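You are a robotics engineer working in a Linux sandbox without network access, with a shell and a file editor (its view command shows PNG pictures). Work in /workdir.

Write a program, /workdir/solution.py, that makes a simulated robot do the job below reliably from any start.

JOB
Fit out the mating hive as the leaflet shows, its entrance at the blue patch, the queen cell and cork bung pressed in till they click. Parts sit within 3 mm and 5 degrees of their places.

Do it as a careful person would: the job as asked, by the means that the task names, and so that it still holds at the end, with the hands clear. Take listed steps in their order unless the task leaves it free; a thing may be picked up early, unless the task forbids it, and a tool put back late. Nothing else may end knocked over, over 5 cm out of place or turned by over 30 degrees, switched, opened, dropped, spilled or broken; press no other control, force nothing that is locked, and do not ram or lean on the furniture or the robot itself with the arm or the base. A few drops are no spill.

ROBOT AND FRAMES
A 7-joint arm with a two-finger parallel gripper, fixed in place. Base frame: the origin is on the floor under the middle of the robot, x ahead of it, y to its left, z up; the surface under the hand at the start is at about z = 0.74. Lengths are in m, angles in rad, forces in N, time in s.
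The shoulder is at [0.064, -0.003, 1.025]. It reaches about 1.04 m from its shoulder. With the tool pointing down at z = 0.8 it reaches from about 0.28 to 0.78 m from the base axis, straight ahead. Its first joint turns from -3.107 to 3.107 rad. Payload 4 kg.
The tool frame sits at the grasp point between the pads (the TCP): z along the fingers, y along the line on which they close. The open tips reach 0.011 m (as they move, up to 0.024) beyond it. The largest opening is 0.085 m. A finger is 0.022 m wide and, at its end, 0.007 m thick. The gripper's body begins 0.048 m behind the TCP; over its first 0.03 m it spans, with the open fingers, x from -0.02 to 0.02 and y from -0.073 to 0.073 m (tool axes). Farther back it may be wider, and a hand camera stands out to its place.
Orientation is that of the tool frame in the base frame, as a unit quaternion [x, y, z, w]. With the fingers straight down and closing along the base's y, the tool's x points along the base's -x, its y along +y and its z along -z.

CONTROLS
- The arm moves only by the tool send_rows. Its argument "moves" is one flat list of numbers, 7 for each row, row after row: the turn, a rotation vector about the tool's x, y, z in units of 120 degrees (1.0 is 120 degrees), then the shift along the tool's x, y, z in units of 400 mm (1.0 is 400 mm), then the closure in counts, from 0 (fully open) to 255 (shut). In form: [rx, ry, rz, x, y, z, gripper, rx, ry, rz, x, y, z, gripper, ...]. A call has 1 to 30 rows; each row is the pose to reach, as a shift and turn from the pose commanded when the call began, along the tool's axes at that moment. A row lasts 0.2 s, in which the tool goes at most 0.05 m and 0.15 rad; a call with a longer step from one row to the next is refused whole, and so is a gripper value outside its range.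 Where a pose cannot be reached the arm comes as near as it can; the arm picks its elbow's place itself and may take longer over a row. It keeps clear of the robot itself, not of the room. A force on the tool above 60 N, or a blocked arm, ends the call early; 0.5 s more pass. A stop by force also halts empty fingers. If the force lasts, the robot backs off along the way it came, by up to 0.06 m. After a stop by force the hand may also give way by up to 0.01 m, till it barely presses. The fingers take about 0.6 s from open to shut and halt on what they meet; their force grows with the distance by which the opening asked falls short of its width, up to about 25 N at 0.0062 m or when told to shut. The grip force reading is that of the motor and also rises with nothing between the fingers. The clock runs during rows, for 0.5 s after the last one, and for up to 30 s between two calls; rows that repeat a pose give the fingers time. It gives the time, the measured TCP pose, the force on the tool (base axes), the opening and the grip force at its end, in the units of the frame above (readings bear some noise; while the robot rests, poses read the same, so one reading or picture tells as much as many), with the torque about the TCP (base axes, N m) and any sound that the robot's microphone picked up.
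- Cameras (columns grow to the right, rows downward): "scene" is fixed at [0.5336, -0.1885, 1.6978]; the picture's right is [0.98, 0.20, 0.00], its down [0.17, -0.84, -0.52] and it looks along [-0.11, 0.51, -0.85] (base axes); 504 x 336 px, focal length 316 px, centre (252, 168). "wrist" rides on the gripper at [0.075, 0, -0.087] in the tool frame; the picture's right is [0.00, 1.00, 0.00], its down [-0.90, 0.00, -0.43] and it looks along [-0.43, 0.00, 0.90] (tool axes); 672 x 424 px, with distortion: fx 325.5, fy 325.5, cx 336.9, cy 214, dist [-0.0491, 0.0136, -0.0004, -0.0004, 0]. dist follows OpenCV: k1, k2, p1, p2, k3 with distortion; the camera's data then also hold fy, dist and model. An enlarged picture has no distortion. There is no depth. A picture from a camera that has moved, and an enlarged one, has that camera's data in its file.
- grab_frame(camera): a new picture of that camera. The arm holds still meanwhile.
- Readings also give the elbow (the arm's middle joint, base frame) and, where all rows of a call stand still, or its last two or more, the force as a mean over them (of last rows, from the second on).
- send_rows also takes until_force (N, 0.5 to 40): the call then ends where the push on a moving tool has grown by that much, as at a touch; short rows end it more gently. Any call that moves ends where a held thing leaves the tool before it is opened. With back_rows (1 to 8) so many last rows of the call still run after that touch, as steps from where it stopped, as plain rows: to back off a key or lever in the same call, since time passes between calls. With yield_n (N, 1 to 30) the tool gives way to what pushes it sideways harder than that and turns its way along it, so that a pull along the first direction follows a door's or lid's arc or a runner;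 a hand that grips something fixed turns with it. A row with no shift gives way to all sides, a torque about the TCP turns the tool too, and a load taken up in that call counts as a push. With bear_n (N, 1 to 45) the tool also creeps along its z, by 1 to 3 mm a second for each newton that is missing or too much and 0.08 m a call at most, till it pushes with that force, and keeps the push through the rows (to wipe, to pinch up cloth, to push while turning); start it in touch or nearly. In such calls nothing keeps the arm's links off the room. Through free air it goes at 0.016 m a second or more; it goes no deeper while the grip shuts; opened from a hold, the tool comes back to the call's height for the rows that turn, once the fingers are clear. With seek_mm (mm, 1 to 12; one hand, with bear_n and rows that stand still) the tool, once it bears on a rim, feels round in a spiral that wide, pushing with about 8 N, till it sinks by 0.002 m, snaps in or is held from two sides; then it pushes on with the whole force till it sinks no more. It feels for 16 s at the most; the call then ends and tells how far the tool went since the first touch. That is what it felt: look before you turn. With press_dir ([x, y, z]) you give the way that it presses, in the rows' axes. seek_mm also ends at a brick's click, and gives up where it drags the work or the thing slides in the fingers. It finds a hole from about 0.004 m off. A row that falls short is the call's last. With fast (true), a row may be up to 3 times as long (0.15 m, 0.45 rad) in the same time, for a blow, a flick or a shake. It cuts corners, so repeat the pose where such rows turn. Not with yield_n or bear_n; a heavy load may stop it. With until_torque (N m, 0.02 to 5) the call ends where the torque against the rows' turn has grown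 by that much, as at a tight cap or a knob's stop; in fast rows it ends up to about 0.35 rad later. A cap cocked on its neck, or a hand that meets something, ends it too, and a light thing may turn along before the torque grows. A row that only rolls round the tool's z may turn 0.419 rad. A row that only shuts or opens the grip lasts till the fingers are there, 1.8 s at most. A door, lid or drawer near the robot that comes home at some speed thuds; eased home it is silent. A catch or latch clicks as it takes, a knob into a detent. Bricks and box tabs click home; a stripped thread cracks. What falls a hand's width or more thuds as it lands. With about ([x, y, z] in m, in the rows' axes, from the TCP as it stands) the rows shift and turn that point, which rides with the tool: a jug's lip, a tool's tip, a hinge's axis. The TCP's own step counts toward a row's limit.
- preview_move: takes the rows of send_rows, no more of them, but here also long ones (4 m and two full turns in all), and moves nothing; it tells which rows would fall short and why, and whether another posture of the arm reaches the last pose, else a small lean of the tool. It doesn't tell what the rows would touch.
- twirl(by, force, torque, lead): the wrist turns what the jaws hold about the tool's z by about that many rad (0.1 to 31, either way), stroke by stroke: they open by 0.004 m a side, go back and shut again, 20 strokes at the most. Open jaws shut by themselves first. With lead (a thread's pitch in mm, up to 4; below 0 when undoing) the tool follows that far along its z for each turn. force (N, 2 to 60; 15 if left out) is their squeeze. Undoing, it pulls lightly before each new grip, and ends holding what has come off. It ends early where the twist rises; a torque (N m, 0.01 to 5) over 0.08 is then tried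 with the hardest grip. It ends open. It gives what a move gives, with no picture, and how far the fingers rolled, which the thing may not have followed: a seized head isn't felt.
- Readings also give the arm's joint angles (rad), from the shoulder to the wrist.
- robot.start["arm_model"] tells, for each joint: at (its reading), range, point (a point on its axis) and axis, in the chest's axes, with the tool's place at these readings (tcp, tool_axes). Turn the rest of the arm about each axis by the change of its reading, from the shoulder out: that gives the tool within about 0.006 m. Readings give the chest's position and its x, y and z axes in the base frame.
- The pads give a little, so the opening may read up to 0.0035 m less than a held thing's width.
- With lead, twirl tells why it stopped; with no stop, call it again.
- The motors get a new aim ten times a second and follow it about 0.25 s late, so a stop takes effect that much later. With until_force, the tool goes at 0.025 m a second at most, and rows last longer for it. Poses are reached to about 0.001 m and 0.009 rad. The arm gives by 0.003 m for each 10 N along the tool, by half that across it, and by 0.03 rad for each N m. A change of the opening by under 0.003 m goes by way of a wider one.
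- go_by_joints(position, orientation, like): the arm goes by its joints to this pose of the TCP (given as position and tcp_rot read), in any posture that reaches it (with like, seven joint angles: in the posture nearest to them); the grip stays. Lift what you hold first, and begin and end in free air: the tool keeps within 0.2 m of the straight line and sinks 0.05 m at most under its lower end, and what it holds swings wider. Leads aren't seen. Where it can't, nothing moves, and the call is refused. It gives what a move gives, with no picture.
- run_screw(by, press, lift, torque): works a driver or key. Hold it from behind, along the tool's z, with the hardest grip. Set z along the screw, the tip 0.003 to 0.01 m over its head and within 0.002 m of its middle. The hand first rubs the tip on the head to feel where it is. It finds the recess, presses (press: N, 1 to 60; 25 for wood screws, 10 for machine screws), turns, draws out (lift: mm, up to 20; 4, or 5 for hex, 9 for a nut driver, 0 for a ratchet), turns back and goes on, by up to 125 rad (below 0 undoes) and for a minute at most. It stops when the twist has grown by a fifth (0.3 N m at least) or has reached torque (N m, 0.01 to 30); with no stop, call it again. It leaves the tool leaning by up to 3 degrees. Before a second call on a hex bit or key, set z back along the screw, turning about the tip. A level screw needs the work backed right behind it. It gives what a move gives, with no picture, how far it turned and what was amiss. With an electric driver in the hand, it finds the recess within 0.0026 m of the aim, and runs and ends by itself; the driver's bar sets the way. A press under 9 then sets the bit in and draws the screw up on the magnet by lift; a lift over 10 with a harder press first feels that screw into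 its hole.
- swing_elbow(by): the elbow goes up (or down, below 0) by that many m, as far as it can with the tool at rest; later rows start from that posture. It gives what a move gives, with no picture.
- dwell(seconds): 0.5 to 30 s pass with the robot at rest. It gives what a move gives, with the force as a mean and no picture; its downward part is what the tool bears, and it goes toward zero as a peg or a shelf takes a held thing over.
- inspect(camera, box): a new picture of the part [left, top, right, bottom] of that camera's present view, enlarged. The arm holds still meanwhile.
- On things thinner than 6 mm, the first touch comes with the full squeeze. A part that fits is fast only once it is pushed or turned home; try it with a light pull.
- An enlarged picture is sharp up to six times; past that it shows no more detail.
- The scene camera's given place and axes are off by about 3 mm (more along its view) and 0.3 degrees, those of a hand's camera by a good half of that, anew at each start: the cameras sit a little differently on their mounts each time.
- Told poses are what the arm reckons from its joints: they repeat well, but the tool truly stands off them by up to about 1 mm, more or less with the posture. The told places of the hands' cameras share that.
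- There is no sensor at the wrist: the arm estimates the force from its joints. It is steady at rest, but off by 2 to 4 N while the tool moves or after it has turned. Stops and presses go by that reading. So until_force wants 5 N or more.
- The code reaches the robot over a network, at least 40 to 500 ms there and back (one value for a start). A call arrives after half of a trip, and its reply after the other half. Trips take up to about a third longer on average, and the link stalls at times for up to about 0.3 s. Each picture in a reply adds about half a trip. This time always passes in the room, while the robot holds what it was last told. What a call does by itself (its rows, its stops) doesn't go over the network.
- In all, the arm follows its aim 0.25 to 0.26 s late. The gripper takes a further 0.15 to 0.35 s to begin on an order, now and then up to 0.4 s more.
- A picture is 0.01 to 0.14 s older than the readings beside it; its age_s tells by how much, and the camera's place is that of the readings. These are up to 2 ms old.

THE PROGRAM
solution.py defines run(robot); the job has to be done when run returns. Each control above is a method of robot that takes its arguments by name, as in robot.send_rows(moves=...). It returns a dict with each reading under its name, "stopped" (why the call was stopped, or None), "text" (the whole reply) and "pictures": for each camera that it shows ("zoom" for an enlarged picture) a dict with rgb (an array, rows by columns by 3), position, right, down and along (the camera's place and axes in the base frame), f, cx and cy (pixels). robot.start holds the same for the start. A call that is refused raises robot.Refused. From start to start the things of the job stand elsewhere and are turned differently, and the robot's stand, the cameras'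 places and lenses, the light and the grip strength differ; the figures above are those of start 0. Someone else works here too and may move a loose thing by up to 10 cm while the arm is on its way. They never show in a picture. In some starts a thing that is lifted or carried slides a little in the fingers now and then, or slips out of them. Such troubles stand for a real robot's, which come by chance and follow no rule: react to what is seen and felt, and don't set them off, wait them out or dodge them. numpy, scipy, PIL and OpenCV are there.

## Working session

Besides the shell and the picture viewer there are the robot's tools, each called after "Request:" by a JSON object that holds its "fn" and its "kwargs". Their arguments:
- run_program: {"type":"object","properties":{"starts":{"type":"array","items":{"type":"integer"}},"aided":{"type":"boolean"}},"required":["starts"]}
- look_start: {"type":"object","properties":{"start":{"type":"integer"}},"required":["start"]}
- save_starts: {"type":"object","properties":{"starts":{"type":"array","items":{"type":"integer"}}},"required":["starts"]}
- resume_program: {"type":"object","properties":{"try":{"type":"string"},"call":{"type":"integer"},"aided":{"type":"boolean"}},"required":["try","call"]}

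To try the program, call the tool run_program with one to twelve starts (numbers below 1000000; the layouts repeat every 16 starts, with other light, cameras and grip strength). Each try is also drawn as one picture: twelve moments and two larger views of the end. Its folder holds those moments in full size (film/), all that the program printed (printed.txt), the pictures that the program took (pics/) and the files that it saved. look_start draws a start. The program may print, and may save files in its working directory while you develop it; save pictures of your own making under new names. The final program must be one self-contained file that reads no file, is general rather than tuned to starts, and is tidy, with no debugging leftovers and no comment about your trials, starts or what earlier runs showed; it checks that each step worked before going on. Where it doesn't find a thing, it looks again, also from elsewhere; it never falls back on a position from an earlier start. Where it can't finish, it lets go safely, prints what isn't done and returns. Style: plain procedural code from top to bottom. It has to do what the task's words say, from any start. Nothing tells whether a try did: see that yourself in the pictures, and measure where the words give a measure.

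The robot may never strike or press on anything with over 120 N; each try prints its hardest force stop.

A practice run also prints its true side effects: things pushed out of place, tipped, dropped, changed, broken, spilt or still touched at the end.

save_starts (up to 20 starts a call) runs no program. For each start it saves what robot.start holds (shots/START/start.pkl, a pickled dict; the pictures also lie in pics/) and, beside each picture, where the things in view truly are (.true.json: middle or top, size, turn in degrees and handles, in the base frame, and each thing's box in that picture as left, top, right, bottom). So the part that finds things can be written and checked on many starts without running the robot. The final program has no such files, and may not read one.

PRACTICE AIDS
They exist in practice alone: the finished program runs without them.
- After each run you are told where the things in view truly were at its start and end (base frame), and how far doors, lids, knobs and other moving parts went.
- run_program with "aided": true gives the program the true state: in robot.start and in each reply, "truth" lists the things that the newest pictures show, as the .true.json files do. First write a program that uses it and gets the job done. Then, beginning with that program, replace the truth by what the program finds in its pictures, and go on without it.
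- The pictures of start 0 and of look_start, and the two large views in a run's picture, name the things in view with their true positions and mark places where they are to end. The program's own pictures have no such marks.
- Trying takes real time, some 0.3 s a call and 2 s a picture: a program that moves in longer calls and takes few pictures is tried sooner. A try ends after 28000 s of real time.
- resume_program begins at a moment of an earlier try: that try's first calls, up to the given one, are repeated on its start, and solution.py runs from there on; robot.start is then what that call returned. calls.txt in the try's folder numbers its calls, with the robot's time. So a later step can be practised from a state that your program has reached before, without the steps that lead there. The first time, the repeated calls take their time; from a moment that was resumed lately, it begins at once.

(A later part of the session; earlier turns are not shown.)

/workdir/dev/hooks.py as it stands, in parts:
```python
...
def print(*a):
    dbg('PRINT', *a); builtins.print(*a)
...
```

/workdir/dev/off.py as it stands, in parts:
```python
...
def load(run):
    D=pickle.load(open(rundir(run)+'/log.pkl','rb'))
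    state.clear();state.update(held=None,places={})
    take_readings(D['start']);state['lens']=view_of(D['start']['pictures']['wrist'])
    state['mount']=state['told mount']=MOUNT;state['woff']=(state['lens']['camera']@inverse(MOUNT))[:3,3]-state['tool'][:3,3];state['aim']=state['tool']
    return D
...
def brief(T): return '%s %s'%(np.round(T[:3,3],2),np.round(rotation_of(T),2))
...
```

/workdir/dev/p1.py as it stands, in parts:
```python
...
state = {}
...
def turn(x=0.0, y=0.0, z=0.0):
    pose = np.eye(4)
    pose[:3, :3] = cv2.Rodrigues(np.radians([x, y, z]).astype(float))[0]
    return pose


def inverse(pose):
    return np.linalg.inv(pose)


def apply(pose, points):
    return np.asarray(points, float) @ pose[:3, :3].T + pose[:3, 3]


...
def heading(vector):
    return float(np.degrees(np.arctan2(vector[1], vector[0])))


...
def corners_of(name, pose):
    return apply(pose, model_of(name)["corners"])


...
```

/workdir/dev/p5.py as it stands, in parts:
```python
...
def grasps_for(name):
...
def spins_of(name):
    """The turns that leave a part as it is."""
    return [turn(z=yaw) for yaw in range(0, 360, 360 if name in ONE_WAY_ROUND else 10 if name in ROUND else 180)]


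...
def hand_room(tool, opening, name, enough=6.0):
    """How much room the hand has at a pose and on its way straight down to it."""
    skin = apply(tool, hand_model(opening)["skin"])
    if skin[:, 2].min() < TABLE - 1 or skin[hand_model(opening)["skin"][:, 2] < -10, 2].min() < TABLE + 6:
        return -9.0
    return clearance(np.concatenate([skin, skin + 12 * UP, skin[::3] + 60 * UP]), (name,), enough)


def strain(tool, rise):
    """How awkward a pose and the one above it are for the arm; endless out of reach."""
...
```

```bash
cd /workdir; cat dev/p4.py dev/p5.py
```

```text
# ---------------------------------------------------------------- finding things

SURE = 0.45


def coloured(name, rgb):
    """Which pixels have the thing's colour."""
    hue, saturation, value = np.moveaxis(cv2.cvtColor(rgb / 255, cv2.COLOR_RGB2HSV), -1, 0)
    (h0, h1), (s0, s1), (v0, v1) = COLOURS[kind_of(name)]
    return ((((hue - h0) % 360 <= h1 - h0) | (saturation < 0.07)) & (saturation >= s0) & (saturation <= s1)
            & (value >= v0) & (value <= v1 + 0.01))


def colour_share(name, pose, views):
    """How much of a thing has its colour in the views, and the most of it that one view shows."""
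    points, hits, most = apply(pose, model_of(name)["filling"]), [], 0.0
    for view in views:
        pixels = project(view, points)[0]
        shown = in_frame(view, pixels)
        shown[shown] = ~hidden(view["camera"][:3, 3], points[shown], view["screens"] + screens_for(name))
        if shown.any():
            hits += list(coloured(name, sample(view["rgb"], pixels[None, shown]))[0])
            most = max(most, shown.mean())
    return float(np.mean(hits)) if hits else 0.0, most


def window_of(view, step, height):
    """The grid cells of a level plane that a view covers, as the first and the one past the last."""
    eye = view["camera"][:3, 3]
    rays = np.c_[(rectangle(0, 1, 0, 1, 0)[:, :2] * view["size"] - view["centre"]) / view["focal"], np.ones(4)]
    rays = rays @ view["camera"][:3, :3].T
    ground = eye[:2] + (rays[:, :2] / np.maximum(-rays[:, 2:], 0.05)).clip(-1.1, 1.1) * max(eye[2] - height, 50)
    return np.floor(ground.min(0) / step).astype(int) - 2, np.ceil(ground.max(0) / step).astype(int) + 2


def plan_of(view, step, height):
    """The view laid flat on a level plane: its colours, what it sees, and its edges in eight directions and in any."""
    if (step, height) not in view.setdefault("plans", {}):
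        first, last = window_of(view, step, height)
        x, y = np.meshgrid(*(np.arange(a, b) * step for a, b in zip(first, last)))
        pixels = project(view, np.dstack([x, y, np.full(x.shape, height)]))[0]
        blind = np.zeros(view["rgb"].shape[:2], np.uint8)
        for screen, pose, _ in view["screens"]:
            for piece in screen["solids"]:
                corners = project(view, apply(pose, piece["corners"]))[0].clip(-9999, 9999)
                cv2.fillConvexPoly(blind, cv2.convexHull(corners.astype(np.int32)), 1)
        seen = (sample(blind, pixels) == 0) & in_frame(view, pixels, 2)
        shrink = step * view["focal"] / max(view["camera"][2, 3] - height, 50)
        rgb = sample(cv2.GaussianBlur(view["rgb"], (0, 0), 0.3 * shrink), pixels)
        dx, dy = (cv2.Scharr(np.log(rgb + 25), -1, *order, scale=1 / 16) for order in ((1, 0), (0, 1)))
        even, odd = (dy * dy - dx * dx).sum(2), -2 * (dx * dy).sum(2)
        power = np.hypot(even, odd) + 1e-9
        matches = [((even * cos(45 * k) + odd * sin(45 * k)) / power * 4 - 2.4).clip(0, 1) for k in range(8)] + [1]
        edges = [cv2.dilate((100 * seen * match * power / (power + 0.01)).astype(np.uint8), np.ones((2, 2)))
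                 for match in matches]
        view["plans"][step, height] = first, rgb.astype(np.uint8), seen, np.array(edges) * seen
    return view["plans"][step, height]


def mosaic(name, views, step, height, first, last):
    """The mean of the views' plans, from 0 to 100: nine maps of edges and one of the thing's colour."""
    total, count = np.full((10, *(last - first)[::-1]), 15, np.uint16), np.full((last - first)[::-1], 0.4, np.float32)
    for view in views:
        corner, rgb, seen, edges = plan_of(view, step, height)
        low, high = np.maximum(corner, first), np.minimum(corner + seen.shape[::-1], last)
        if (high > low).all():
            here, there = ((..., slice(low[1] - y, high[1] - y), slice(low[0] - x, high[0] - x)) for x, y in (first, corner))
            total[:9][here] += edges[there]
            total[9][here] += (coloured(name, rgb.astype(np.float32)) & seen)[there] * np.uint16(100)
            count[here] += seen[there]
    return (total / count).astype(np.uint16)


def guesses(name, rest, views, near, reach, count):
    """The likeliest poses of a thing within reach of a point, given how it rests: its tilt and height."""
    shape = model_of(name)
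    rest = shift(*-apply(rest, shape["middle"])[:2]) @ rest
    points, ways = apply(rest, shape["dots"][0]), shape["dots"][1] @ rest[:3, :3].T
    keep = (abs(ways[:, 2]) < 0.95) & ~hidden(apply(rest, shape["middle"]) + 400 * UP, points, [(shape, rest, -0.4)])
    if name in ("body", "tub"):
        keep &= points[:, 2] > points[:, 2].max() - 2
    chosen = np.flatnonzero(keep)[np.linspace(0, keep.sum() - 1, min(keep.sum(), 60)).astype(int)]
    points, ways, filling = points[chosen], ways[chosen], apply(rest, shape["filling"][:30])
    top, radius = points[:, 2].max(), length(np.r_[points, filling][:, :2]).max()
    step = 1.5 if radius < 30 else 2.0 if radius < 100 else 4.0 if radius < 200 else 6.0
    levels = np.round(top - 3 * step * np.round((top - points[:, 2]) / (3 * step)))
    depths = [min(levels[levels > z - 2], default=levels.max()) for z in filling[:, 2]]
    halo = circle(radius + 16, 0, count=24 if name == "cell" else 0)
    first, last = ((near[:2] - reach) // step).astype(int), ((near[:2] + reach) // step).astype(int) + 2
    border = int((radius + 16) / step) + 2
    maps = {z: mosaic(name, views, step, z, first - border, last + border) for z in set(levels)}
    columns, rows = last - first
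    best, best_yaw, glow = np.zeros((3, rows, columns), np.float32)
    for x, y, _ in np.rint(halo / step).astype(int) + border:
        glow += maps[levels.min()][9, y:y + rows, x:x + columns]
    for yaw in np.linspace(0, 360, 4 * int(radius / step * 0.8 + 1), endpoint=False):
        edges, tint = np.zeros((2, rows, columns), np.uint16)
        sectors = np.rint((np.degrees(np.arctan2(ways[:, 1], ways[:, 0])) + yaw) / 22.5).astype(int) % 8
        sectors[abs(ways[:, 2]) > 0.3] = 8
        for (x, y, _), z, sector in zip(np.ceil(apply(turn(z=yaw), points) / step).astype(int) + border, levels, sectors):
            edges += maps[z][sector, y:y + rows, x:x + columns]
        for (x, y, _), z in zip(np.rint(apply(turn(z=yaw), filling) / step).astype(int) + border, depths):
            tint += maps[z][9, y:y + rows, x:x + columns]
        score = edges * (tint - glow)
        best_yaw[score > best] = yaw
        np.maximum(best, score, out=best)
    found = []
    for _ in range(count):
        row, column = np.unravel_index(best.argmax(), best.shape)
        found.append((best[row, column] / (1e4 * len(points) * len(filling)),
                      shift(*(step * (first + (column, row)))) @ turn(z=best_yaw[row, column]) @ rest))
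        cv2.circle(best, (int(column), int(row)), 6, 0, -1)
    return found


def weigh(name, pose, views, spread, pivot=None):
    """Fit a thing in the views that show it best.  Gives a score from 0 to 1, and the pose."""
    merits = [colour_share(name, pose, [view])[1] * view["focal"] / length(view["camera"][:3, 3] - middle_of(name, pose))
              for view in views]
    views = [views[k] for k in np.argsort(merits)[-3:] if merits[k] > 0.3 * max(merits)]
    pose, support, _ = fit(name, pose, views, spread, pivot)
    share, shown = colour_share(name, pose, views)
    return support * min(1.0, share / (0.4 if name in ("cell", "leaflet") else 0.65)) * min(1.0, shown / 0.3), pose


def search(name, rests, views, near, reach):
    """Poses of a thing in the views with their scores, the likeliest first."""
    size, lean = model_of(name)["size"], 2.0 if name == "excluder" else 0.3
    slack, found = 2.5 + size / 100, []
    spread = (slack, slack, 0.5, lean, lean, np.degrees(2 * slack / size))
    rough = best_first(guess for rest in rests for guess in guesses(name, rest, views, near, reach, 5))
    for likeness, pose in [guess for guess in rough[:12] if guess[0] > 0.6 * rough[0][0]]:
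        middle = shift(*(middle_of(name, pose) if name == "floor" else pose[:3, 3]))
        trials = [middle @ turn(z=yaw) @ inverse(middle) @ pose for yaw in ((0, 180) if name in ONE_WAY_ROUND else (0,))]
        if name == "leaflet":
            trials = [pose @ shift(x) for x in range(-120, 121, 20)]
        score, pose = best_first(weigh(name, trial, views, spread) for trial in trials)[0]
        found.append((likeness * score, score, pose))
    return [(score, pose) for _, score, pose in best_first(found)]


def best_first(items):
    return sorted(items, key=lambda item: -item[0])


def rests_of(name):
    """The ways in which a thing may rest on the table or in its holder."""
    attitudes = [turn(y=tilt) for tilt in ((0, 90, 180) if name in ROUND else (0,))]
    holder = {"gate": 5, "cell": 3, "combs": 8, "frame": 8, "excluder": 8}.get(kind_of(name))
    rests = [resting(name, attitude, TABLE) for attitude in attitudes if name in ROUND or not holder]
    return rests + ([shift(z=TABLE + holder)] if holder else [])


def look_over(point, distance, direction=UP):
    pose = viewpoint(point, distance, direction)
    return pose is not None and travel(pose, 85)


def confirm(name, rests, candidates):
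    """Look closely at the candidates till one of them proves to be the thing, and note its place."""
    tried = []
    for _, pose in candidates:
        middle = middle_of(name, pose)
        if len(tried) == 4 or any(length(middle - other) < 15 for other in tried):
            continue
        tried.append(middle)
        if look_over(middle, 260 + model_of(name)["size"] / 3):
            found = best_first(search(name, rests, [snap(corners_of(name, pose), 25)], middle, 20))
            dbg('confirm', name, [(round(s, 2), brief(p)) for s, p in found[:2]])
            if found and found[0][0] > SURE:
                state["places"][name] = found[0][1]
                return True
    return False


def hunt(name, near, reach):
    """Search for a thing round a point, from more and more places."""
    state["places"].pop(name, None)
    views, rests = [], rests_of(name)
    for k, offset in enumerate([np.zeros(3), *circle(0.7 * reach, 0, count=6)[[0, 2, 4, 1, 3, 5]]]):
        if look_over(np.r_[near[:2], TABLE] + offset, 420):
            views.append(snap())
            if k % 2 == 0 and confirm(name, rests, search(name, rests, views, near, reach)):
                return True
    return False


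def find_floor():
    """Sweep the camera round the robot till it sees the floor board, and gauge the camera on it."""
    bearing = polar(state["aim"])[0]
    for swing in (0, -35, 35, -70, 70, -105, 105):
        spot = from_polar((np.clip(bearing + swing, -150, 150), 480, TABLE, 0, 0, 0))[:3, 3]
        if look_over(spot, 520):
            rests = [shift(z=TABLE + FLOOR_HEIGHT)]
            candidates = [found for found in search("floor", rests, [snap()], spot, 450) if found[0] > 0.3]
            if confirm("floor", rests, candidates[:2]):
                return True
    return False


def survey():
    """Look over the whole table and note where everything is."""
    middle = state["places"]["floor"][:3, 3] * (1, 1, 0) + TABLE * UP
    around = shift(*middle) @ turn(z=heading(middle - SHOULDER) - 90)
    views = [snap(corners_of("pads", state["tool"]), 3), snap(corners_of("floor", state["places"]["floor"]))]
    for x, y in ((130, -150), (430, -130), (300, 80), (-220, 150), (-480, 130), (-430, -130), (-130, -150)):
        if look_over(apply(around, (x, y, 0)), 470):
            views.append(snap())
    state["mount"], state["places"]["floor"] = solve_mount(views, state["places"]["floor"])
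    dbg('mount', brief(inverse(MOUNT) @ state["mount"]), brief(state["places"]["floor"]))
    views = [dict(view, camera=view["tool"] @ state["mount"]) for view in views[2:]]
    for _, pose in search("leaflet", rests_of("leaflet"), views, apply(around, (0, 280, 0)), 250)[:1]:
        state["places"]["leaflet"] = pose
    for name in ("body", "roof", "crown", "combs", "tub", "fondant", "gate", "grille", "bung", "cell", "block"):
        if name == "block" and "cell" in state["places"] and corners_of("cell", state["places"]["cell"])[:, 2].min() > TABLE + 2:
            continue
        candidates = search(name, rests_of(name), views, middle, 650)
        if not confirm(name, rests_of(name), candidates[:1 if name == "block" else None]) and name != "block":
            hunt(name, middle, 600)
    if "combs" in state["places"]:
        combs = state["places"].pop("combs")
        for name, place in RACK.items():
            state["places"][name], state["places"]["rack of " + name] = combs @ place, combs @ shift(*place[:3, 3])
    if "gate" in state["places"]:
        state["places"]["stand"] = state["places"]["gate"]
    state["table"] = ConvexHull(np.concatenate(
        [corners_of(name, pose)[:, :2] for name, pose in state["places"].items() if name != "robot"])).equations


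# ---------------------------------------------------------------- choosing a grasp

# For each part: what it sits on, its place there, and how high above that place it first meets its guides.
SEATS = {"grille": ("floor", shift(-35, 0, -6), 7), "body": ("floor", shift(), 11),
         "gate": ("body", shift(-35, -71.4, 0), 25), "excluder": ("body", shift(57.8), 97),
         "tub": ("body", shift(91.3), 100), "fondant": ("tub", shift(z=3), 97),
         **{f"frame {k + 1}": ("body", shift(33 * k - 99, 0, 18), 12) for k in range(5)},
         "crown": ("body", shift(z=94), 7), "cell": ("crown", shift(-49.5, 0, -12), 24),
         "bung": ("crown", shift(91, 0, 6), 6), "roof": ("crown", shift(z=-2), 28)}
ONE_WAY_ROUND = ("floor", "combs", "body", "crown")
ROUND = ("bung", "cell")
# Where a part is pinched: x, the yaw of the fingers, the width between them, half the breadth of the faces that
# they press, and how far down and up these faces the pads may go.
PINCHES = {"grille": [(0, 0, 8, 20, 5.5, None)], "gate": [(0, 90, 44, 3.3, 31, 20)],
           "excluder": [(0, 90, 4, 54, 74, 22)], "tub": [(0, 90, 50, 53, 79, 20)],
           "fondant": [(0, 90, 36, 45, 66, 20)], "frame": [(0, 90, 18, 61, 68, None)],
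           "crown": [(10, 90, 20, 20, 13.5, None)], "roof": [(0, 0, 20, 20, 43.5, None)],
           "bung": [(0, 0, 34, 17, 7.5, 18.5)],
           "cell": [(0, 0, 24, 12, 25.3, 36.7), (0, 0, 24, 16, 25.3, 36.7), (0, 0, 14, 14, None, 23)]}
AMPLE = 2.0


def pinch(spot, tilt, width, cost=0.0):
    """A grasp in a part's frame, with the middle of the finger tips at the spot."""
    return {"pose": spot @ DOWN @ turn(y=tilt) @ shift(z=-tip_reach(width)), "width": width, "cost": cost}


def grasps_for(name):
    tilts = [side * tilt for tilt in (8, 16, 24, 32, 40, 48, 56, 75, 90, 105, 124, 132, 140, 160) for side in (1, -1)] + [0, 180]
    if name == "body":
        spots = [(x, y, 0, 12, abs(x) / 5) for x in (0, -33, 30, -66, -90, 90) for y in (-62, 62)]
        spots += [(x, y, 90, 11, 12 + abs(y) / 4) for x in (-124.5, 124.5) for y in (0, -25, 25)]
        return [pinch(shift(x, y, 70 + 11 * abs(sin(tilt))) @ turn(z=yaw + flip), tilt, width, cost)
                for x, y, yaw, width, cost in spots for flip in (0, 180) for tilt in tilts if abs(tilt) <= 40]
    grasps = []
    for rank, (x, yaw, width, half, low, high) in enumerate(PINCHES[kind_of(name)]):
        for tilt in [tilt for tilt in tilts if (low if abs(tilt) <= 90 else high)]:
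            aside = np.sign(tilt) * min(half - 1.2 - 11 * abs(cos(tilt)), (20 - half) * sin(tilt) ** 2)
            height = low + 11 * abs(sin(tilt)) if abs(tilt) <= 90 else high - 11 * abs(sin(tilt))
            grasps += [pinch(shift(x) @ turn(z=yaw + flip) @ shift(aside, 0, height), tilt, width, 12 * rank)
                       for flip in ((0, 180) if name in ONE_WAY_ROUND else (0,))]
    return grasps


def spins_of(name):
    """The turns that leave a part as it is."""
    return [turn(z=yaw) for yaw in range(0, 360, 360 if name in ONE_WAY_ROUND else 10 if name in ROUND else 180)]


def seat_of(name):
    base, place, _ = SEATS[name]
    return state["places"][base] @ place


def hand_room(tool, opening, name, enough=6.0):
    """How much room the hand has at a pose and on its way straight down to it."""
    skin = apply(tool, hand_model(opening)["skin"])
    if skin[:, 2].min() < TABLE - 1 or skin[hand_model(opening)["skin"][:, 2] < -10, 2].min() < TABLE + 6:
        return -9.0
    return clearance(np.concatenate([skin, skin + 12 * UP, skin[::3] + 60 * UP]), (name,), enough)


def strain(tool, rise):
    """How awkward a pose and the one above it are for the arm; endless out of reach."""
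    lean = angle_between(tool[:3, 2], -UP)
    joints = posture(tool) if lean < 62 else None
    if joints is None or posture(shift(z=rise) @ tool) is None:
        return np.inf
    return (0.6 * lean + 0.02 * abs(joints[6]) + 0.2 * max(0.0, abs(joints[6]) - 140)
            + 0.3 * max(0.0, 40 - joints[3]) + 0.3 * max(0.0, joints[5] - 100))


def taking_cost(name, tool, width):
    """What it costs to get the fingers round a part, how wide they should open, and the room that they have."""
    room, spare = max((min(hand_room(tool, width + spare, name), spare / 2), spare) for spare in (14, 9, 5, 3))
    cost = 0.7 * (6 - room) ** 2 + 60 * max(0.0, AMPLE - room) if room > 0.3 else np.inf
    return cost, {"opening": min(85, width + spare), "room": room}


def putting_cost(name, tool, width):
    """What it costs to let a part go, and how far above its place that must be for the fingers to fit."""
    for height in range(34 if name in ("tub", "fondant") else 12 if kind_of(name) == "frame" else 1):
        if hand_room(shift(z=height) @ tool, width + 4, name, 1.0) > 0.4:
            return 3.0 * height, {"height": height}
    return np.inf, {}


def cheapest(name, grasp, poses, rise, cost_at, limit):
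    """The best of a part's poses for a grasp: its cost, the pose, and the details that cost_at gives."""
    best = limit, None, None
    for effort, k in sorted((strain(pose @ grasp["pose"], rise), k) for k, pose in enumerate(poses)):
        if effort >= best[0]:
            break
        cost, detail = cost_at(name, poses[k] @ grasp["pose"], grasp["width"])
        cost += sum(60 for failed in state["failures"] if pose_gap(failed, poses[k] @ grasp["pose"]) < 25)
        if effort + cost < best[0]:
            best = effort + cost, poses[k], detail
    return best


def plan_move(name, targets, rise):
    """The best way to take a part from where it is to one of the targets, or None."""
    pose, best = state["places"][name], {"cost": 1000}
    if name in ROUND and abs(pose[2, 2]) < 0.9:
        pose = pose @ turn(z=heading(pose[2, :2]))
    sources = [pose @ spin for spin in spins_of(name)]
    for grasp in sorted(grasps_for(name), key=lambda grasp: grasp["cost"] + 30 * (pose @ grasp["pose"])[2, 2]):
        limit = best["cost"] - grasp["cost"]
        if min(strain(target @ grasp["pose"], rise) for target in targets) >= limit:
            continue
        taking, source, at_source = cheapest(name, grasp, sources, 45, taking_cost, limit)
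        putting, target, at_target = cheapest(name, grasp, targets, rise, putting_cost, limit - taking)
        if target is not None:
            best = dict(grasp, cost=grasp["cost"] + taking + putting, name=name, source=source, target=target,
                        **at_source, **at_target)
    return best if "target" in best else None


def bench_poses(name, attitudes):
    """Poses of a part on the freest patches of the table; a lying part's top does not point away from the robot."""
    spots = [from_polar((bearing, radius, TABLE + 8, 0, 0, 0))[:3, 3]
             for bearing in np.arange(-150, 150, 2.5) for radius in range(360, 661, 25)]
    radius = model_of(name)["size"] / 2
    rooms = [(min(clearance([spot], enough=radius + 90), 1.5 * inside), spot) for spot in spots
             for inside in [-(state["table"] @ np.r_[spot[:2], 1]).max()] if inside > 30]
    chosen = []
    for _, spot in best_first((room - 0.05 * abs(length(spot - SHOULDER) - 580), spot) for room, spot in rooms):
        if len(chosen) < 2 and all(length(spot - other) > 100 for other in chosen):
            chosen.append(spot)
    poses = [shift(*spot[:2]) @ turn(z=yaw) @ resting(name, attitude, TABLE)
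             for spot in chosen for yaw in range(0, 360, 20) for attitude in attitudes]
    return [pose for pose in poses if clearance(apply(pose, skin_of(name)), (name,)) > 8
            and pose[:2, 2] @ unit((pose[:3, 3] - SHOULDER)[:2]) < 0.3]


def plan_aside(name, attitudes=None):
    """A move to a free patch of the table."""
    targets = bench_poses(name, attitudes or [state["places"][name]])
    return plan_move(name, targets, 45) if targets else None


def ample(plan):
    return plan is not None and plan["room"] >= AMPLE


def plan_onward(name):
    """A move into the part's seat or, failing that, to a pose from which it gets there more easily."""
    plans = [plan_move(name, [seat_of(name) @ spin for spin in spins_of(name)], SEATS[name][2] + 30)]
    plans[0] = plans[0] and dict(plans[0], seated=True)
    upward = state["places"][name][2, 2]
    for attitudes, useful in (([np.eye(4)], name != "gate" and upward > -0.7), ([turn(y=90), turn(y=-90)], upward < -0.5),
                              (None, upward < 0.7)):
        if useful and not ample(plans[-1]):
            plans.append(plan_aside(name, attitudes))
    return plans[-1] if ample(plans[-1]) else next((plan for plan in plans if plan), None)


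def plan_if(name, changes):
    """The move that a part would get if other things stood elsewhere, or nowhere (None)."""
    places = state["places"]
    state["places"] = {other: pose for other, pose in {**places, **changes}.items() if pose is not None}
    plan = plan_onward(name)
    state["places"] = places
    return plan


def plan_for(name):
    """The next move toward seating a part.  That may be to put a thing aside that is in the way."""
    places = state["places"]
    if name == "body":
        for small in ROUND:
            built = {other: None for other in list(SEATS)[:list(SEATS).index(small)]}
            built.update(body=seat_of("body"), crown=seat_of("body") @ SEATS["crown"][1])
            if small in places and small not in state["set aside"] and not ample(plan_if(small, built)):
                aside = plan_aside(small)
                if ample(aside):
                    return aside
    plan = plan_onward(name)
    others = [other for other in SEATS if other in places and other not in (name, *RACK, "gate", *state["done"], *state["set aside"])]
    for other in sorted(others, key=lambda other: model_of(other)["size"]) if not ample(plan) else ():
        if length(apply(places[other], skin_of(other)) - middle_of(name, places[name])).min() < 200:
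            aside = plan_aside(other) if ample(plan_if(name, {other: None})) else None
            if ample(aside) or aside and not plan:
                return aside
    return plan
```

```bash
cd /workdir; cat dev/p6.py dev/e7.py dev/hooks.py dev/off.py tmp/plan.py tmp/show.py
```

```text
# ---------------------------------------------------------------- taking and putting

def home_in(goal, heights):
    """Near a pose in steps, and learn on the way how far the arm stays off its aim there."""
    for height in heights:
        lag = state["aim"][:3, 3] - state["tool"][:3, 3]
        state["lag"] = 0.6 * state["lag"] + 0.4 * lag.clip(-1.2, 1.2)
        move(shift(*(state["lag"] + height * UP)) @ goal, stride=12.0, rest=1)
        dbg('  home', height, brief(inverse(shift(z=height) @ goal) @ state["tool"]), 'lag', lag)


def take(name):
    """Pick a part up.  Gives the grasp, or None."""
    grasp = plan_grasp(name, seats_for(name), grasps_for(name))
    if grasp is None:
        return None
    dbg('plan', name, brief(grasp["pose"]), {k: grasp[k] for k in ('opening', 'room', 'height', 'cost')})
    depth = corners_of(name)[:, 2].max() - apply(state["places"][name] @ grasp["pose"], hand_model(grasp["opening"])["skin"])[:, 2].min()
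    if not travel(shift(z=depth + 30) @ state["places"][name] @ grasp["pose"], 70):
        return None
    views = []
    for spread, height in (((4, 4, 1, 1, 1, 3), 10), ((1.5, 1.5, 1, 1, 1, 1), 3)):
        views.append(snap(corners_of(name)))
        before = state["places"][name]
        state["places"][name], support, _ = fit(name, before, views, spread)
        dbg(' seen', name, brief(inverse(before) @ state["places"][name]), round(support, 2))
        goal = state["places"][name] @ grasp["pose"]
        if height == 3:
            grip(grasp["opening"])
        home_in(goal, [depth + height])
    stopped = feel(shift(*state["lag"]) @ goal)
    dbg(' down', stopped, brief(inverse(goal) @ state["tool"]), state["force"])
    grip(0)
    dbg(' shut', state["opening"], state["reply"]["grip_force"], brief(inverse(goal) @ state["tool"]), state["force"])
    pose = state["places"].pop(name)
    state["held"] = (name, inverse(grasp["pose"]))
    stopped = feel(shift(*(pose[:3, 2] * 35)) @ state["aim"], force=20, stride=5)
    dbg(' lifted', stopped, state["opening"], state["force"])
    return grasp


def look_at_work(name, spread=1.0):
    """Measure how the part lies in the fingers and where its seat is."""
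    base, in_hand = SEATS[name][0], state["held"][1]
    view = snap(np.concatenate([corners_of(name, state["tool"] @ in_hand), corners_of(name, seat_of(name))]), 25)
    pose, support, firm = fit(name, view["tool"] @ in_hand, [view], np.array([2, 0.3, 2, 1, 3, 0.5]) * spread,
                           pivot=view["tool"] @ shift(z=15))
    dbg(' in hand', name, brief(inverse(view["tool"] @ in_hand) @ pose), round(support, 2), np.sqrt(np.diag(np.linalg.inv(firm))))
    state["held"] = (name, inverse(view["tool"]) @ pose)
    if name not in ("crown", "roof"):
        view["screens"].append((model_of(name), pose, 1.0))
        before = state["places"][base]
        state["places"][base], support, firm = fit(base, before, [view], np.array([1, 1, 0.3, 0.05, 0.05, 0.4]) * spread)
        dbg(' base', base, brief(inverse(before) @ state["places"][base]), round(support, 2), np.sqrt(np.diag(np.linalg.inv(firm))))


def put(name, grasp):
    """Put the held part into its seat."""
    entry, way_round = SEATS[name][2], inverse(seat_of(name)) @ grasp["seat"]

    def goal():
        return seat_of(name) @ way_round @ inverse(state["held"][1])

    if not travel(shift(z=(110 if name == "gate" else entry) + 25) @ goal()):
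        return False
    look_at_work(name)
    if name == "gate":
        move(shift(*(-8 * state["places"]["body"][:3, 1])) @ shift(z=entry + 85) @ goal())
        move(shift(*(-8 * state["places"]["body"][:3, 1])) @ shift(z=entry + 20) @ goal())
    home_in(goal(), [entry + 14, entry + 9])
    look_at_work(name, 0.5)
    home_in(goal(), [entry + 6, entry + 4, entry + 2])
    end = shift(*state["lag"]) @ shift(z=grasp["height"]) @ goal()
    stopped = feel(shift(z=-min(10, entry - grasp["height"])) @ state["aim"], stride=1.5) or feel(shift(z=3) @ end) or feel(shift(z=0 if grasp["height"] else -12) @ end, stride=1)
    dbg(' inserted', stopped, brief(inverse(seat_of(name) @ way_round) @ state["tool"] @ state["held"][1]), state["force"])
    snap(corners_of(name, seat_of(name)), 25)
    if name in ROUND:
        stopped = feel(shift(z=-15) @ state["aim"], force=25, stride=1)
        dbg(' pressed', stopped, brief(inverse(seat_of(name) @ way_round) @ state["tool"] @ state["held"][1]), state["force"])
    if stopped:
        move(shift(z=state["tool"][2, 3] - state["aim"][2, 3]) @ state["aim"])
    grip(grasp["width"] + 4)
    state["held"], state["places"][name] = None, seat_of(name) @ way_round
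    dbg(' open', state["opening"], state["force"])
    feel(shift(z=12) @ state["aim"])
    move(shift(z=40) @ state["aim"] @ shift(z=-40 if name == "gate" else 0))
    grip(85)
    before = state["places"][name]
    state["places"][name], support, firm = fit(name, before, [snap(corners_of(name), 20)], (2, 2, 2, 1, 1, 1))
    dbg('SEATED', name, brief(inverse(before) @ state["places"][name]), round(support, 2), np.sqrt(np.diag(np.linalg.inv(firm))))
    return True


TN={'hive body':'body','floor grille':'grille','feeder tub':'tub','comb frame':'frame','fondant block':'fondant','entrance gate':'gate','crown board':'crown','hive roof':'roof','queen excluder':'excluder','queen cell':'cell','cork bung':'bung','leaflet':'leaflet'}
def true_pose(t):
    k=TN[t['name']];c=np.array(t['centre'])*1000
    if k=='body': return shift(*c)@turn(z=t['yaw'])@shift(0,5,-50)
    return shift(*c)@turn(z=t['yaw'])@turn(y=t.get('tilt',0) if k=='cell' else 0)@shift(0,0,-MODELS[k]['middle'][2])
def true_places(entries):
    T={};fr={}
    for e in entries:
        for t in e['truth'] or []:
            if t['name'] not in TN: continue
            if TN[t['name']]=='frame': fr[round(t['centre'][1]*100)]=true_pose(t)
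            else: T[TN[t['name']]]=true_pose(t)
    for i,k in enumerate(sorted(fr,reverse=True)): T['frame %d'%(i+1)]=fr[k]
    return T
def begin(robot):
    state.clear()
    state.update(robot=robot, held=None, mount=MOUNT, lag=np.zeros(3), places={"robot": shift(*SHOULDER[:2], TABLE)})
    take_readings(robot.start)
    state.update(aim=state["tool"], closure=255 * max(0.0, 1 - state["opening"] / 85),
                 lens=view_of(robot.start["pictures"]["wrist"]))

def run(robot):
    begin(robot)
    move(shift(z=max(0,1100-state['aim'][2,3]))@state['aim'],45)
    first=from_polar((45,420,1130,0,0,0))
    go_by_joints(first)
    travel(first,85)
    views=[snap()]
    hive=true_places(LOG+[robot.start])['frame 1']@shift(-195,0,22)
    for x,y in[(300,0),(-300,0),(0,0)]:
        travel(viewpoint(apply(hive,(x,y,-28)),470 if x else 330,aim=8),85)
        views.append(snap())
    views.append(snap(corners_of('pads',state['tool']),3))
    state['mount'],hive=solve_mount(views,hive)
    state['places'].update(true_places(LOG+[robot.start]),floor=hive,holders=hive)
    for name in ("body","crown","bung","cell","roof"):
        grasp=take(name)
        if grasp is None or not put(name,grasp):
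            print('failed',name);return


# ---- development hooks
import pickle, builtins, traceback
LOG = []
TRUTH = {}
class Spy:
    def __init__(s, robot): s.r = robot; s.start = robot.start; s.Refused = robot.Refused; s.n = 0; s.last = None
    def __getattr__(s, k):
        def call(**kw):
            s.n += 1
            r = getattr(s.r, k)(**kw); s.last = r
            if 'clock' in r: TRUTH['clock'] = r['clock']
            if r.get('truth'): TRUTH['now'] = r['truth']
            extra = [l for l in r['text'].split('\n') if l.split(':')[0] not in ('clock','position','tcp_rot','wrist_force','torque','opening','grip_force','joint angles','elbow','chest position','chest axes',"joints allow a turn about the tool's z of")]
            extra = [l for l in extra if 'as much as was asked' not in l and 'mean' not in l[:40]]
            if extra and k not in ('inspect', 'grab_frame'): dbg('   >>', k, extra)
            return r
        return call
def dbg(*a):
    with open('dev.txt', 'a') as f: builtins.print('[%s %.0fs p%d]' % (getattr(state.get('robot'), 'n', ''), TRUTH.get('clock', 0), len(LOG) - 1), *a, file=f)
def print(*a):
    dbg('PRINT', *a); builtins.print(*a)
_snap = snap
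def snap(*a, **k):
    v = _snap(*a, **k); r = state['robot'].last
    import sys
    LOG.append(dict(new=1, n=state['robot'].n, picture=r['pictures']['zoom'], truth=r.get('truth'), tool=v['tool'], mount=state['mount'], opening=state['opening'],
                    places=dict(state['places']), held=state['held'], by=sys._getframe(1).f_code.co_name, fits=[]))
    v['id'] = len(LOG) - 1
    return v
_fit = fit
def fit(name, pose, views, spread, pivot=None, screens=None):
    out = _fit(name, pose, views, spread, pivot, screens)
    if LOG: LOG[-1]['fits'].append(dict(name=name, start=pose, views=[v.get('id') for v in views], spread=spread, pivot=pivot, pose=out[0], support=out[1]))
    return out
def brief(T): return '%s %s' % (np.round(T[:3, 3], 1), np.round(rotation_of(T), 2))
_run = run
def run(robot):
    np.set_printoptions(suppress=True, precision=2, linewidth=200)
    try: _run(Spy(robot))
    except Exception: builtins.print(traceback.format_exc())
    finally:
        pickle.dump(dict(log=LOG, start=dict(robot.start), places=state.get('places'), mount=state.get('mount')), open('log.pkl', 'wb'))
"""offline helpers"""
import sys,pickle,numpy as np,cv2,time,os,glob
os.chdir('/workdir')
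np.set_printoptions(suppress=True,precision=2,linewidth=200)
for _f in sorted(glob.glob('dev/p[0-9].py')): exec(compile(open(_f).read(),_f,'exec'))
TN={'hive body':'body','floor grille':'grille','feeder tub':'tub','comb frame':'frame','fondant block':'fondant','entrance gate':'gate','crown board':'crown','hive roof':'roof','queen excluder':'excluder','queen cell':'cell','cork bung':'bung','leaflet':'leaflet'}
def rundir(run):
    if isinstance(run,int): return sorted(glob.glob('runs/%03d_*'%run))[0]
    return run if run.startswith('runs') else 'runs/'+run
def load(run):
    D=pickle.load(open(rundir(run)+'/log.pkl','rb'))
    state.clear();state.update(held=None,places={})
    take_readings(D['start']);state['lens']=view_of(D['start']['pictures']['wrist'])
    state['mount']=state['told mount']=MOUNT;state['woff']=(state['lens']['camera']@inverse(MOUNT))[:3,3]-state['tool'][:3,3];state['aim']=state['tool']
    return D
def V(e,mount=None):
    v=view_of(e['picture']);v['tool']=e['tool'] if 'new' in e else shift(*-state['woff'])@v['camera']@inverse(MOUNT);v['camera']=v['tool']@(e['mount'] if mount is None else mount)
    v['screens']=[(hand_model(e['opening'])['fingers'],v['tool'],1.0)];v['raw']=e['picture']['rgb'];return v
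def brief(T): return '%s %s'%(np.round(T[:3,3],2),np.round(rotation_of(T),2))
def bright(im,g=.75): return ((np.clip(im,0,255)/255.)**g*255).astype(np.uint8)
def dots(im,px,col=(0,255,255),r=10,k=1):
    for q in px:
        q=(q+.5)*k-.5
        if abs(q).max()<5000: cv2.circle(im,(int(q[0]*16),int(q[1]*16)),r,col,-1,cv2.LINE_AA,4)
    return im
def draw(v,items,k=1,screens=None):
    im=bright(v.get('raw',v['rgb']))
    if k!=1: im=cv2.resize(im,None,fx=k,fy=k,interpolation=cv2.INTER_CUBIC)
    im=np.ascontiguousarray(im)
    cols=[(0,255,255),(255,0,255),(0,255,0),(255,0,0),(80,80,255)]
    for i,(n,p) in enumerate(items):
        dots(im,project(v,visible_dots(n,p,v,screens_for(n) if screens is None else screens)[0])[0],cols[i%5],k=k)
    return im
def mont(ims,n):
    w=max(i.shape[1] for i in ims);h=max(i.shape[0] for i in ims)
    W=np.zeros((h*((len(ims)+n-1)//n),w*n,3),np.uint8)
    for k,i in enumerate(ims): W[h*(k//n):h*(k//n)+i.shape[0],w*(k%n):w*(k%n)+i.shape[1]]=i
    return W
def save(im,n='tmp/a.png'): cv2.imwrite(n,np.ascontiguousarray(im[...,::-1]))
def label(im,t,y=14): 
    im=np.ascontiguousarray(im);cv2.putText(im,t,(4,y),0,.5,(0,0,0),3);cv2.putText(im,t,(4,y),0,.5,(255,255,0),1);return im
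SURV=sorted(glob.glob('runs/009_*'))+sorted(glob.glob('runs/010_*'))
def rect(v,T,z,xr,yr,s=4,axis=2,step=10,g=.7):
    xs=np.arange(xr[0],xr[1],1/s);ys=np.arange(yr[1],yr[0],-1/s);X,Y=np.meshgrid(xs,ys)
    L=[X,Y];L.insert(axis,X*0+z)
    q=project(v,apply(T,np.stack(L,-1)))[0].astype(np.float32)
    im=bright(cv2.remap(v['raw'],q[...,0],q[...,1],cv2.INTER_CUBIC),g)
    for x in range(int(np.ceil(xr[0]/step))*step,xr[1],step):
        cv2.putText(im,str(x),(int((x-xr[0])*s)-10,10),0,.35,(0,255,255))
        for y in range(int(np.ceil(yr[0]/step))*step,yr[1],step):
            cv2.circle(im,(int((x-xr[0])*s),int((yr[1]-y)*s)),1,(0,255,255),-1)
            cv2.putText(im,str(y),(0,int((yr[1]-y)*s)+3),0,.35,(0,255,255))
    return im
def true_pose(t):
    k=TN[t['name']];c=np.array(t['centre'])*1000
    if k=='body': return shift(*c)@turn(z=t['yaw'])@shift(0,5,-50)
    return shift(*c)@turn(z=t['yaw'])@turn(y=t.get('tilt',0) if k=='cell' else 0)@shift(0,0,-MODELS[k]['middle'][2])
def true_places(entries):
    T={};fr={}
    for e in entries:
        for t in e['truth'] or []:
            if t['name'] not in TN: continue
            if TN[t['name']]=='frame': fr[round(t['centre'][1]*100)]=true_pose(t)
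            else: T[TN[t['name']]]=true_pose(t)
    for i,k in enumerate(sorted(fr,reverse=True)): T['frame %d'%(i+1)]=fr[k]
    return T
def edge_report(name,obs,edges,reach=2.0,axes=None):
    """obs = [(view,pose,screens)]; for each edge: 3D offset (model frame) of the strongest image edge"""
    for a,b in np.array(edges,float).reshape(-1,2,3):
        P0,W0=dotted([(a,b)],max(1.0,length(b-a)/20));A=[];r=[]
        for v,T,scr in obs:
            P=apply(T,P0);W=W0@T[:3,:3].T;eye=v['camera'][:3,3]
            q,d=project(v,P);ok=in_frame(v,q,8)&~hidden(eye,P,[(model_of(name),T,-.4)]+v['screens']+scr)
            if ok.sum()<3: continue
            P,W,q,d=P[ok],W[ok],q[ok],d[ok];t=unit(project(v,P+.1*W)[0]-q);n=t[:,::-1]*[1,-1]
            sc=v['focal']/d.mean();Lp=max(reach*sc,2.5);s=np.arange(-Lp-1,Lp+1.01,.25)
            pr=sum(sample(v['rgb'],q[:,None]+n[:,None]*s[None,:,None]+t[:,None]*k) for k in(-3,-1.5,0,1.5,3))/5
            G=length(pr[:,6:]-pr[:,:-6]).mean(0);s=s[3:-3];j=G.argmax()
            if j in(0,len(s)-1) or G[j]<3: continue
            w=np.maximum(G-.7*G[j],0)*(abs(s-s[j])<2);o=(w*s).sum()/w.sum()
            J=np.array([((project(v,P+.1*T[:3,k])[0]-q)*n).sum(1).mean()*10 for k in range(3)])
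            A.append(J/sc);r.append(o/sc)
        if not A: print(a,b,'unseen');continue
        A=np.array(A);r=np.array(r);w=np.ones(len(r))
        if axes is not None: A=A*axes
        for _ in range(8):
            x=np.linalg.solve(A.T@(A*w[:,None])+.01*np.eye(3),A.T@(w*r));w=1/(1+((A@x-r)/.25)**2)
        print(a,b,'n',len(r),'offset',x,'res %.2f'%np.median(abs(A@x-r)))
exec(open('/workdir/dev/off.py').read())
LAY=pickle.load(open('tmp/lay.pkl','rb'))
for k in map(int,sys.argv[1].split(',')):
    state.update(places=dict(LAY[k]),failures=[],done=[]);state['set aside']=[];t0=time.time();out='%2d'%k
    state["table"] = ConvexHull(np.concatenate([corners_of(name, pose)[:, :2] for name, pose in state["places"].items() if name != "robot"])).equations
    for n in SEATS:
        for it in range(4):
            p=plan_for(n)
            if p is None: out+=' | %s NONE'%n;state['places'][n]=seat_of(n);break
            a,b=p['source']@p['pose'],p['target']@p['pose']
            if p['cost']-3*p['height']>25 or not p.get('seated'): out+=' | %s%s c%.0f h%d o%d lean %.0f/%.0f roll %.0f/%.0f'%(p['name'],'' if p.get('seated') else '*',p['cost'],p['height'],p['opening']-p['width'],angle_between(a[:3,2],-UP),angle_between(b[:3,2],-UP),polar(a)[3],polar(b)[3])
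            state['set aside']+=[p['name']]*(p['name']!=n);state['places'][p['name']]=p['target'] if not p.get('seated') else seat_of(n)
            if p.get('seated'): state['done'].append(n);break
    print(out,'%.0fs'%(time.time()-t0),flush=True)
"""show.py RUN idx,idx,... [cols] [scale]: logged pictures with their fits"""
exec(open('/workdir/dev/off.py').read())
run=sys.argv[1];run=int(run) if run.isdigit() else run
D=load(run);L=D['log'];ims=[]
k=float(sys.argv[4]) if len(sys.argv)>4 else 1
for i in sys.argv[2].split(','):
    e=L[int(i.rstrip('r'))];v=V(e);state['places']=e['places']
    items=[] if i.endswith('r') else list({f['name']:f['pose'] for f in e['fits']}.items())
    ims.append(label(draw(v,items,k=k),'%s %s '%(i,e['by'])+' '.join('%s %.2f'%(f['name'],f['support']) for f in e['fits'][-3:])))
save(mont(ims,int(sys.argv[3]) if len(sys.argv)>3 else 3))
```

View /workdir/start0/pics/000_scene.png

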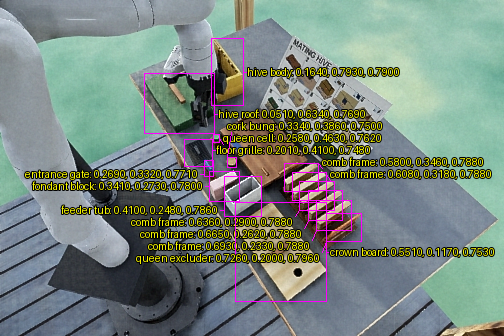

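```bash
cd /workdir; ls runs | head -80; ls runs/013_start27; cat tmp/lay.py; ls *.png tmp/*.png
```

```text
002_start1
003_start0
004_start0
005_start2
006_start2
007_start15
008_start2
008_start4
009_start16
009_start17
009_start18
009_start19
009_start20
009_start21
009_start22
009_start23
010_start24
010_start25
010_start26
010_start27
010_start28
010_start29
010_start30
010_start31
011_start27
012_start27
013_start22
013_start27
calls.txt
dev.txt
film
film.png
log.pkl
pics
printed.txt
solution.py
exec(open('/workdir/dev/off.py').read())
C=pickle.load(open('tmp/cal3.pkl','rb'));ims=[];LAY=[]
for k,r in enumerate(SURV):
    D=load(r);m,h=C[r];h=h.copy();h[2,3]=770;T=true_places(D['log']);T.update(floor=h,block=h@shift(-115,-145,-30),stand=T["gate"],**{"rack "+n:T[n] for n in T if kind_of(n) in("frame","excluder")},robot=shift(60,0,740));LAY.append(T)
    im=np.full((300,400,3),255,np.uint8)
    for n,p in T.items():
        for s in model_of(n)['solids']:
            q=apply(inverse(h)@p,s['corners'])[:,:2]*[1,-1]/3.4+[205,140]
            cv2.polylines(im,[cv2.convexHull((q*16).astype(np.int32))],True,{'cell':(0,160,0),'bung':(255,0,0),'body':(200,160,0),'roof':(0,120,80),'fondant':(255,0,255),'tub':(0,0,255)}.get(n,(60,60,60)),1,cv2.LINE_AA,4)
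    ims.append(label(im,str(k)))
pickle.dump(LAY,open('tmp/lay.pkl','wb'))
save(mont(ims,4))
tmp/a.png
tmp/all.png
tmp/b.pngls: cannot access '*.png': No such file or directory
```

```bash
cd /workdir; export OMP_NUM_THREADS=1 OPENBLAS_NUM_THREADS=1; python3 tmp/lay.py; time python3 tmp/plan.py 15
```

```text
15 | cell NONE 22s
real	0m22.214s
user	0m22.155s
sys	0m0.056s
```

View /workdir/tmp/a.png

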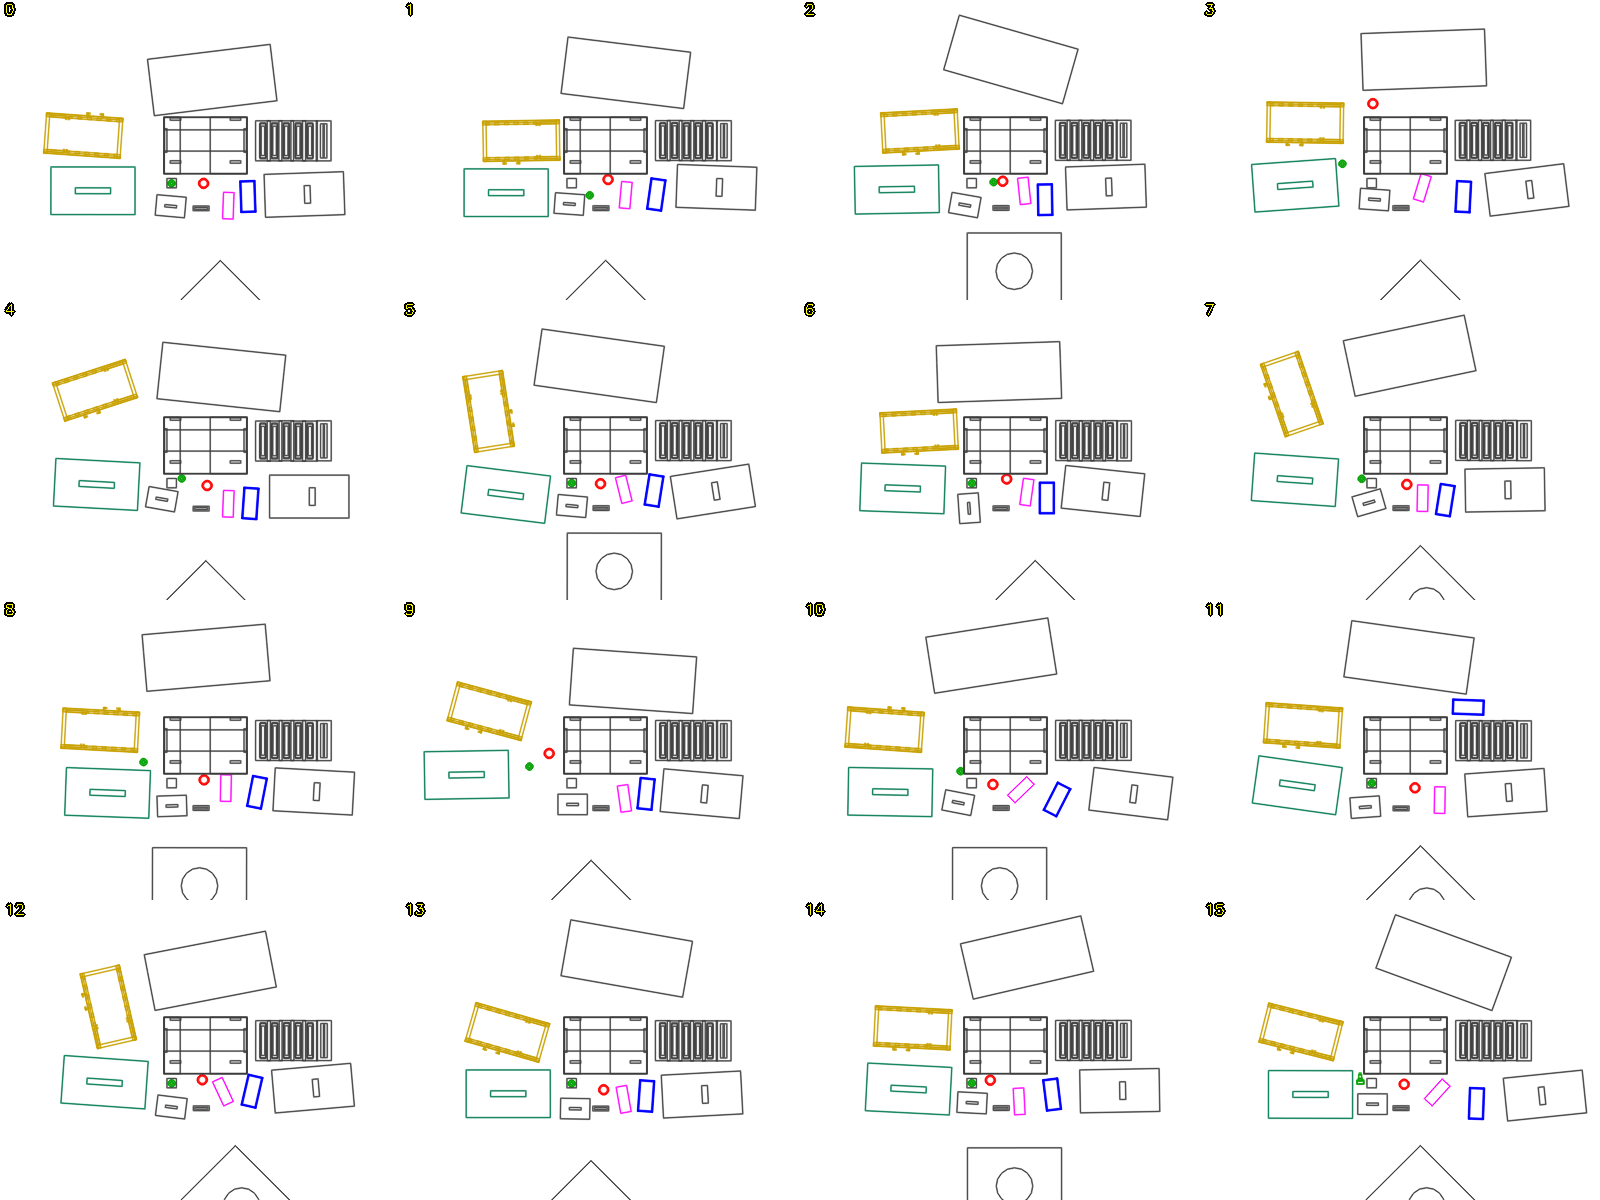

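```bash
cd /workdir; export OMP_NUM_THREADS=1 OPENBLAS_NUM_THREADS=1; cat > tmp/t.py <<'E'
exec(open('/workdir/dev/off.py').read())
LAY=pickle.load(open('tmp/lay.pkl','rb'))
state.update(places=dict(LAY[15]),failures=[],done=[]);state['set aside']=[]
P=state['places'];h=P['floor']
print(brief(inverse(h)@P['cell']), apply(inverse(h),corners_of('roof',P['roof'])).max(0), apply(inverse(h),corners_of('grille',P['grille'])).max(0))
P.pop('grille')
for drop in ((),('roof',)):
  for d in drop: P.pop(d)
  pose=P['cell'];pose=pose@turn(z=heading(pose[2,:2]));res=[]
  for g in grasps_for('cell'):
    for k,sp in enumerate(spins_of('cell')):
        t=pose@sp@g['pose']
        if np.isfinite(strain(t,45)):
            res.append((round(hand_room(t,g['width']+4,'cell'),1),g['width'],g['cost'],k*10,apply(inverse(h),[t[:3,3]])[0],t[:3,2]@h[:3,:3]))
  for r in sorted(res,key=lambda r:-r[0])[:8]: print(drop,r)
E
python3 tmp/t.py; ls runs/00[2-8]*/ | head -60
```

```text
[-154.29 -110.51  -18.  ] [ 67.89  70.17 -67.89] [-179.62 -102.34   28.  ] [ -62.05 -181.46  -13.5 ]
() (np.float64(-2.7), 14, 24, 180, array([-154.1 , -116.54,    0.08]), array([ 0.01, -0.26, -0.97]))
() (np.float64(-2.7), 14, 24, 0, array([-154.1 , -116.54,    0.08]), array([ 0.01, -0.26, -0.97]))
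() (np.float64(-3.8), 14, 24, 170, array([-150.96, -116.43,   -0.2 ]), array([-0.16, -0.26, -0.95]))
() (np.float64(-3.8), 14, 24, 350, array([-150.96, -116.43,   -0.2 ]), array([-0.16, -0.26, -0.95]))
() (np.float64(-4.1), 14, 24, 180, array([-154.29, -110.68,   -1.8 ]), array([ 0.02, -0.56, -0.83]))
() (np.float64(-4.1), 14, 24, 0, array([-154.29, -110.68,   -1.8 ]), array([ 0.02, -0.56, -0.83]))
() (np.float64(-4.2), 14, 24, 190, array([-157.1 , -110.78,   -2.05]), array([ 0.16, -0.55, -0.82]))
() (np.float64(-4.2), 14, 24, 10, array([-157.1 , -110.78,   -2.05]), array([ 0.16, -0.55, -0.82]))
('roof',) (np.float64(-1.4), 24, 12, 200, array([-159.97, -147.02,    0.89]), array([ 0.34,  0.01, -0.94]))
('roof',) (np.float64(-1.4), 24, 12, 20, array([-159.97, -147.02,    0.89]), array([ 0.34,  0.01, -0.94]))
('roof',) (np.float64(-2.6), 14, 24, 190, array([-157.23, -116.64,   -0.2 ]), array([ 0.18, -0.25, -0.95]))
('roof',) (np.float64(-2.6), 14, 24, 10, array([-157.23, -116.64,   -0.2 ]), array([ 0.18, -0.25, -0.95]))
('roof',) (np.float64(-2.7), 24, 12, 190, array([-156.82, -124.7 ,   -1.03]), array([ 0.16, -0.55, -0.82]))
('roof',) (np.float64(-2.7), 24, 12, 10, array([-156.82, -124.7 ,   -1.03]), array([ 0.16, -0.55, -0.82]))
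('roof',) (np.float64(-2.7), 14, 24, 180, array([-154.1 , -116.54,    0.08]), array([ 0.01, -0.26, -0.97]))
('roof',) (np.float64(-2.7), 14, 24, 0, array([-154.1 , -116.54,    0.08]), array([ 0.01, -0.26, -0.97]))
runs/002_start1/:
pics

runs/003_start0/:
calls.txt
film
film.png
pics
printed.txt
solution.py

runs/004_start0/:
calls.txt
film
film.png
pics
pics.pkl
printed.txt
solution.py

runs/005_start2/:
calls.txt
film
film.png
pics
pics.pkl
printed.txt
solution.py

runs/006_start2/:
calls.txt
film
film.png
pics
pics.pkl
printed.txt
solution.py

runs/007_start15/:
calls.txt
film
film.png
pics
pics.pkl
printed.txt
solution.py

runs/008_start2/:
calls.txt
film
film.png
log.pkl
pics
printed.txt
solution.py

runs/008_start4/:
calls.txt
film
film.png
```

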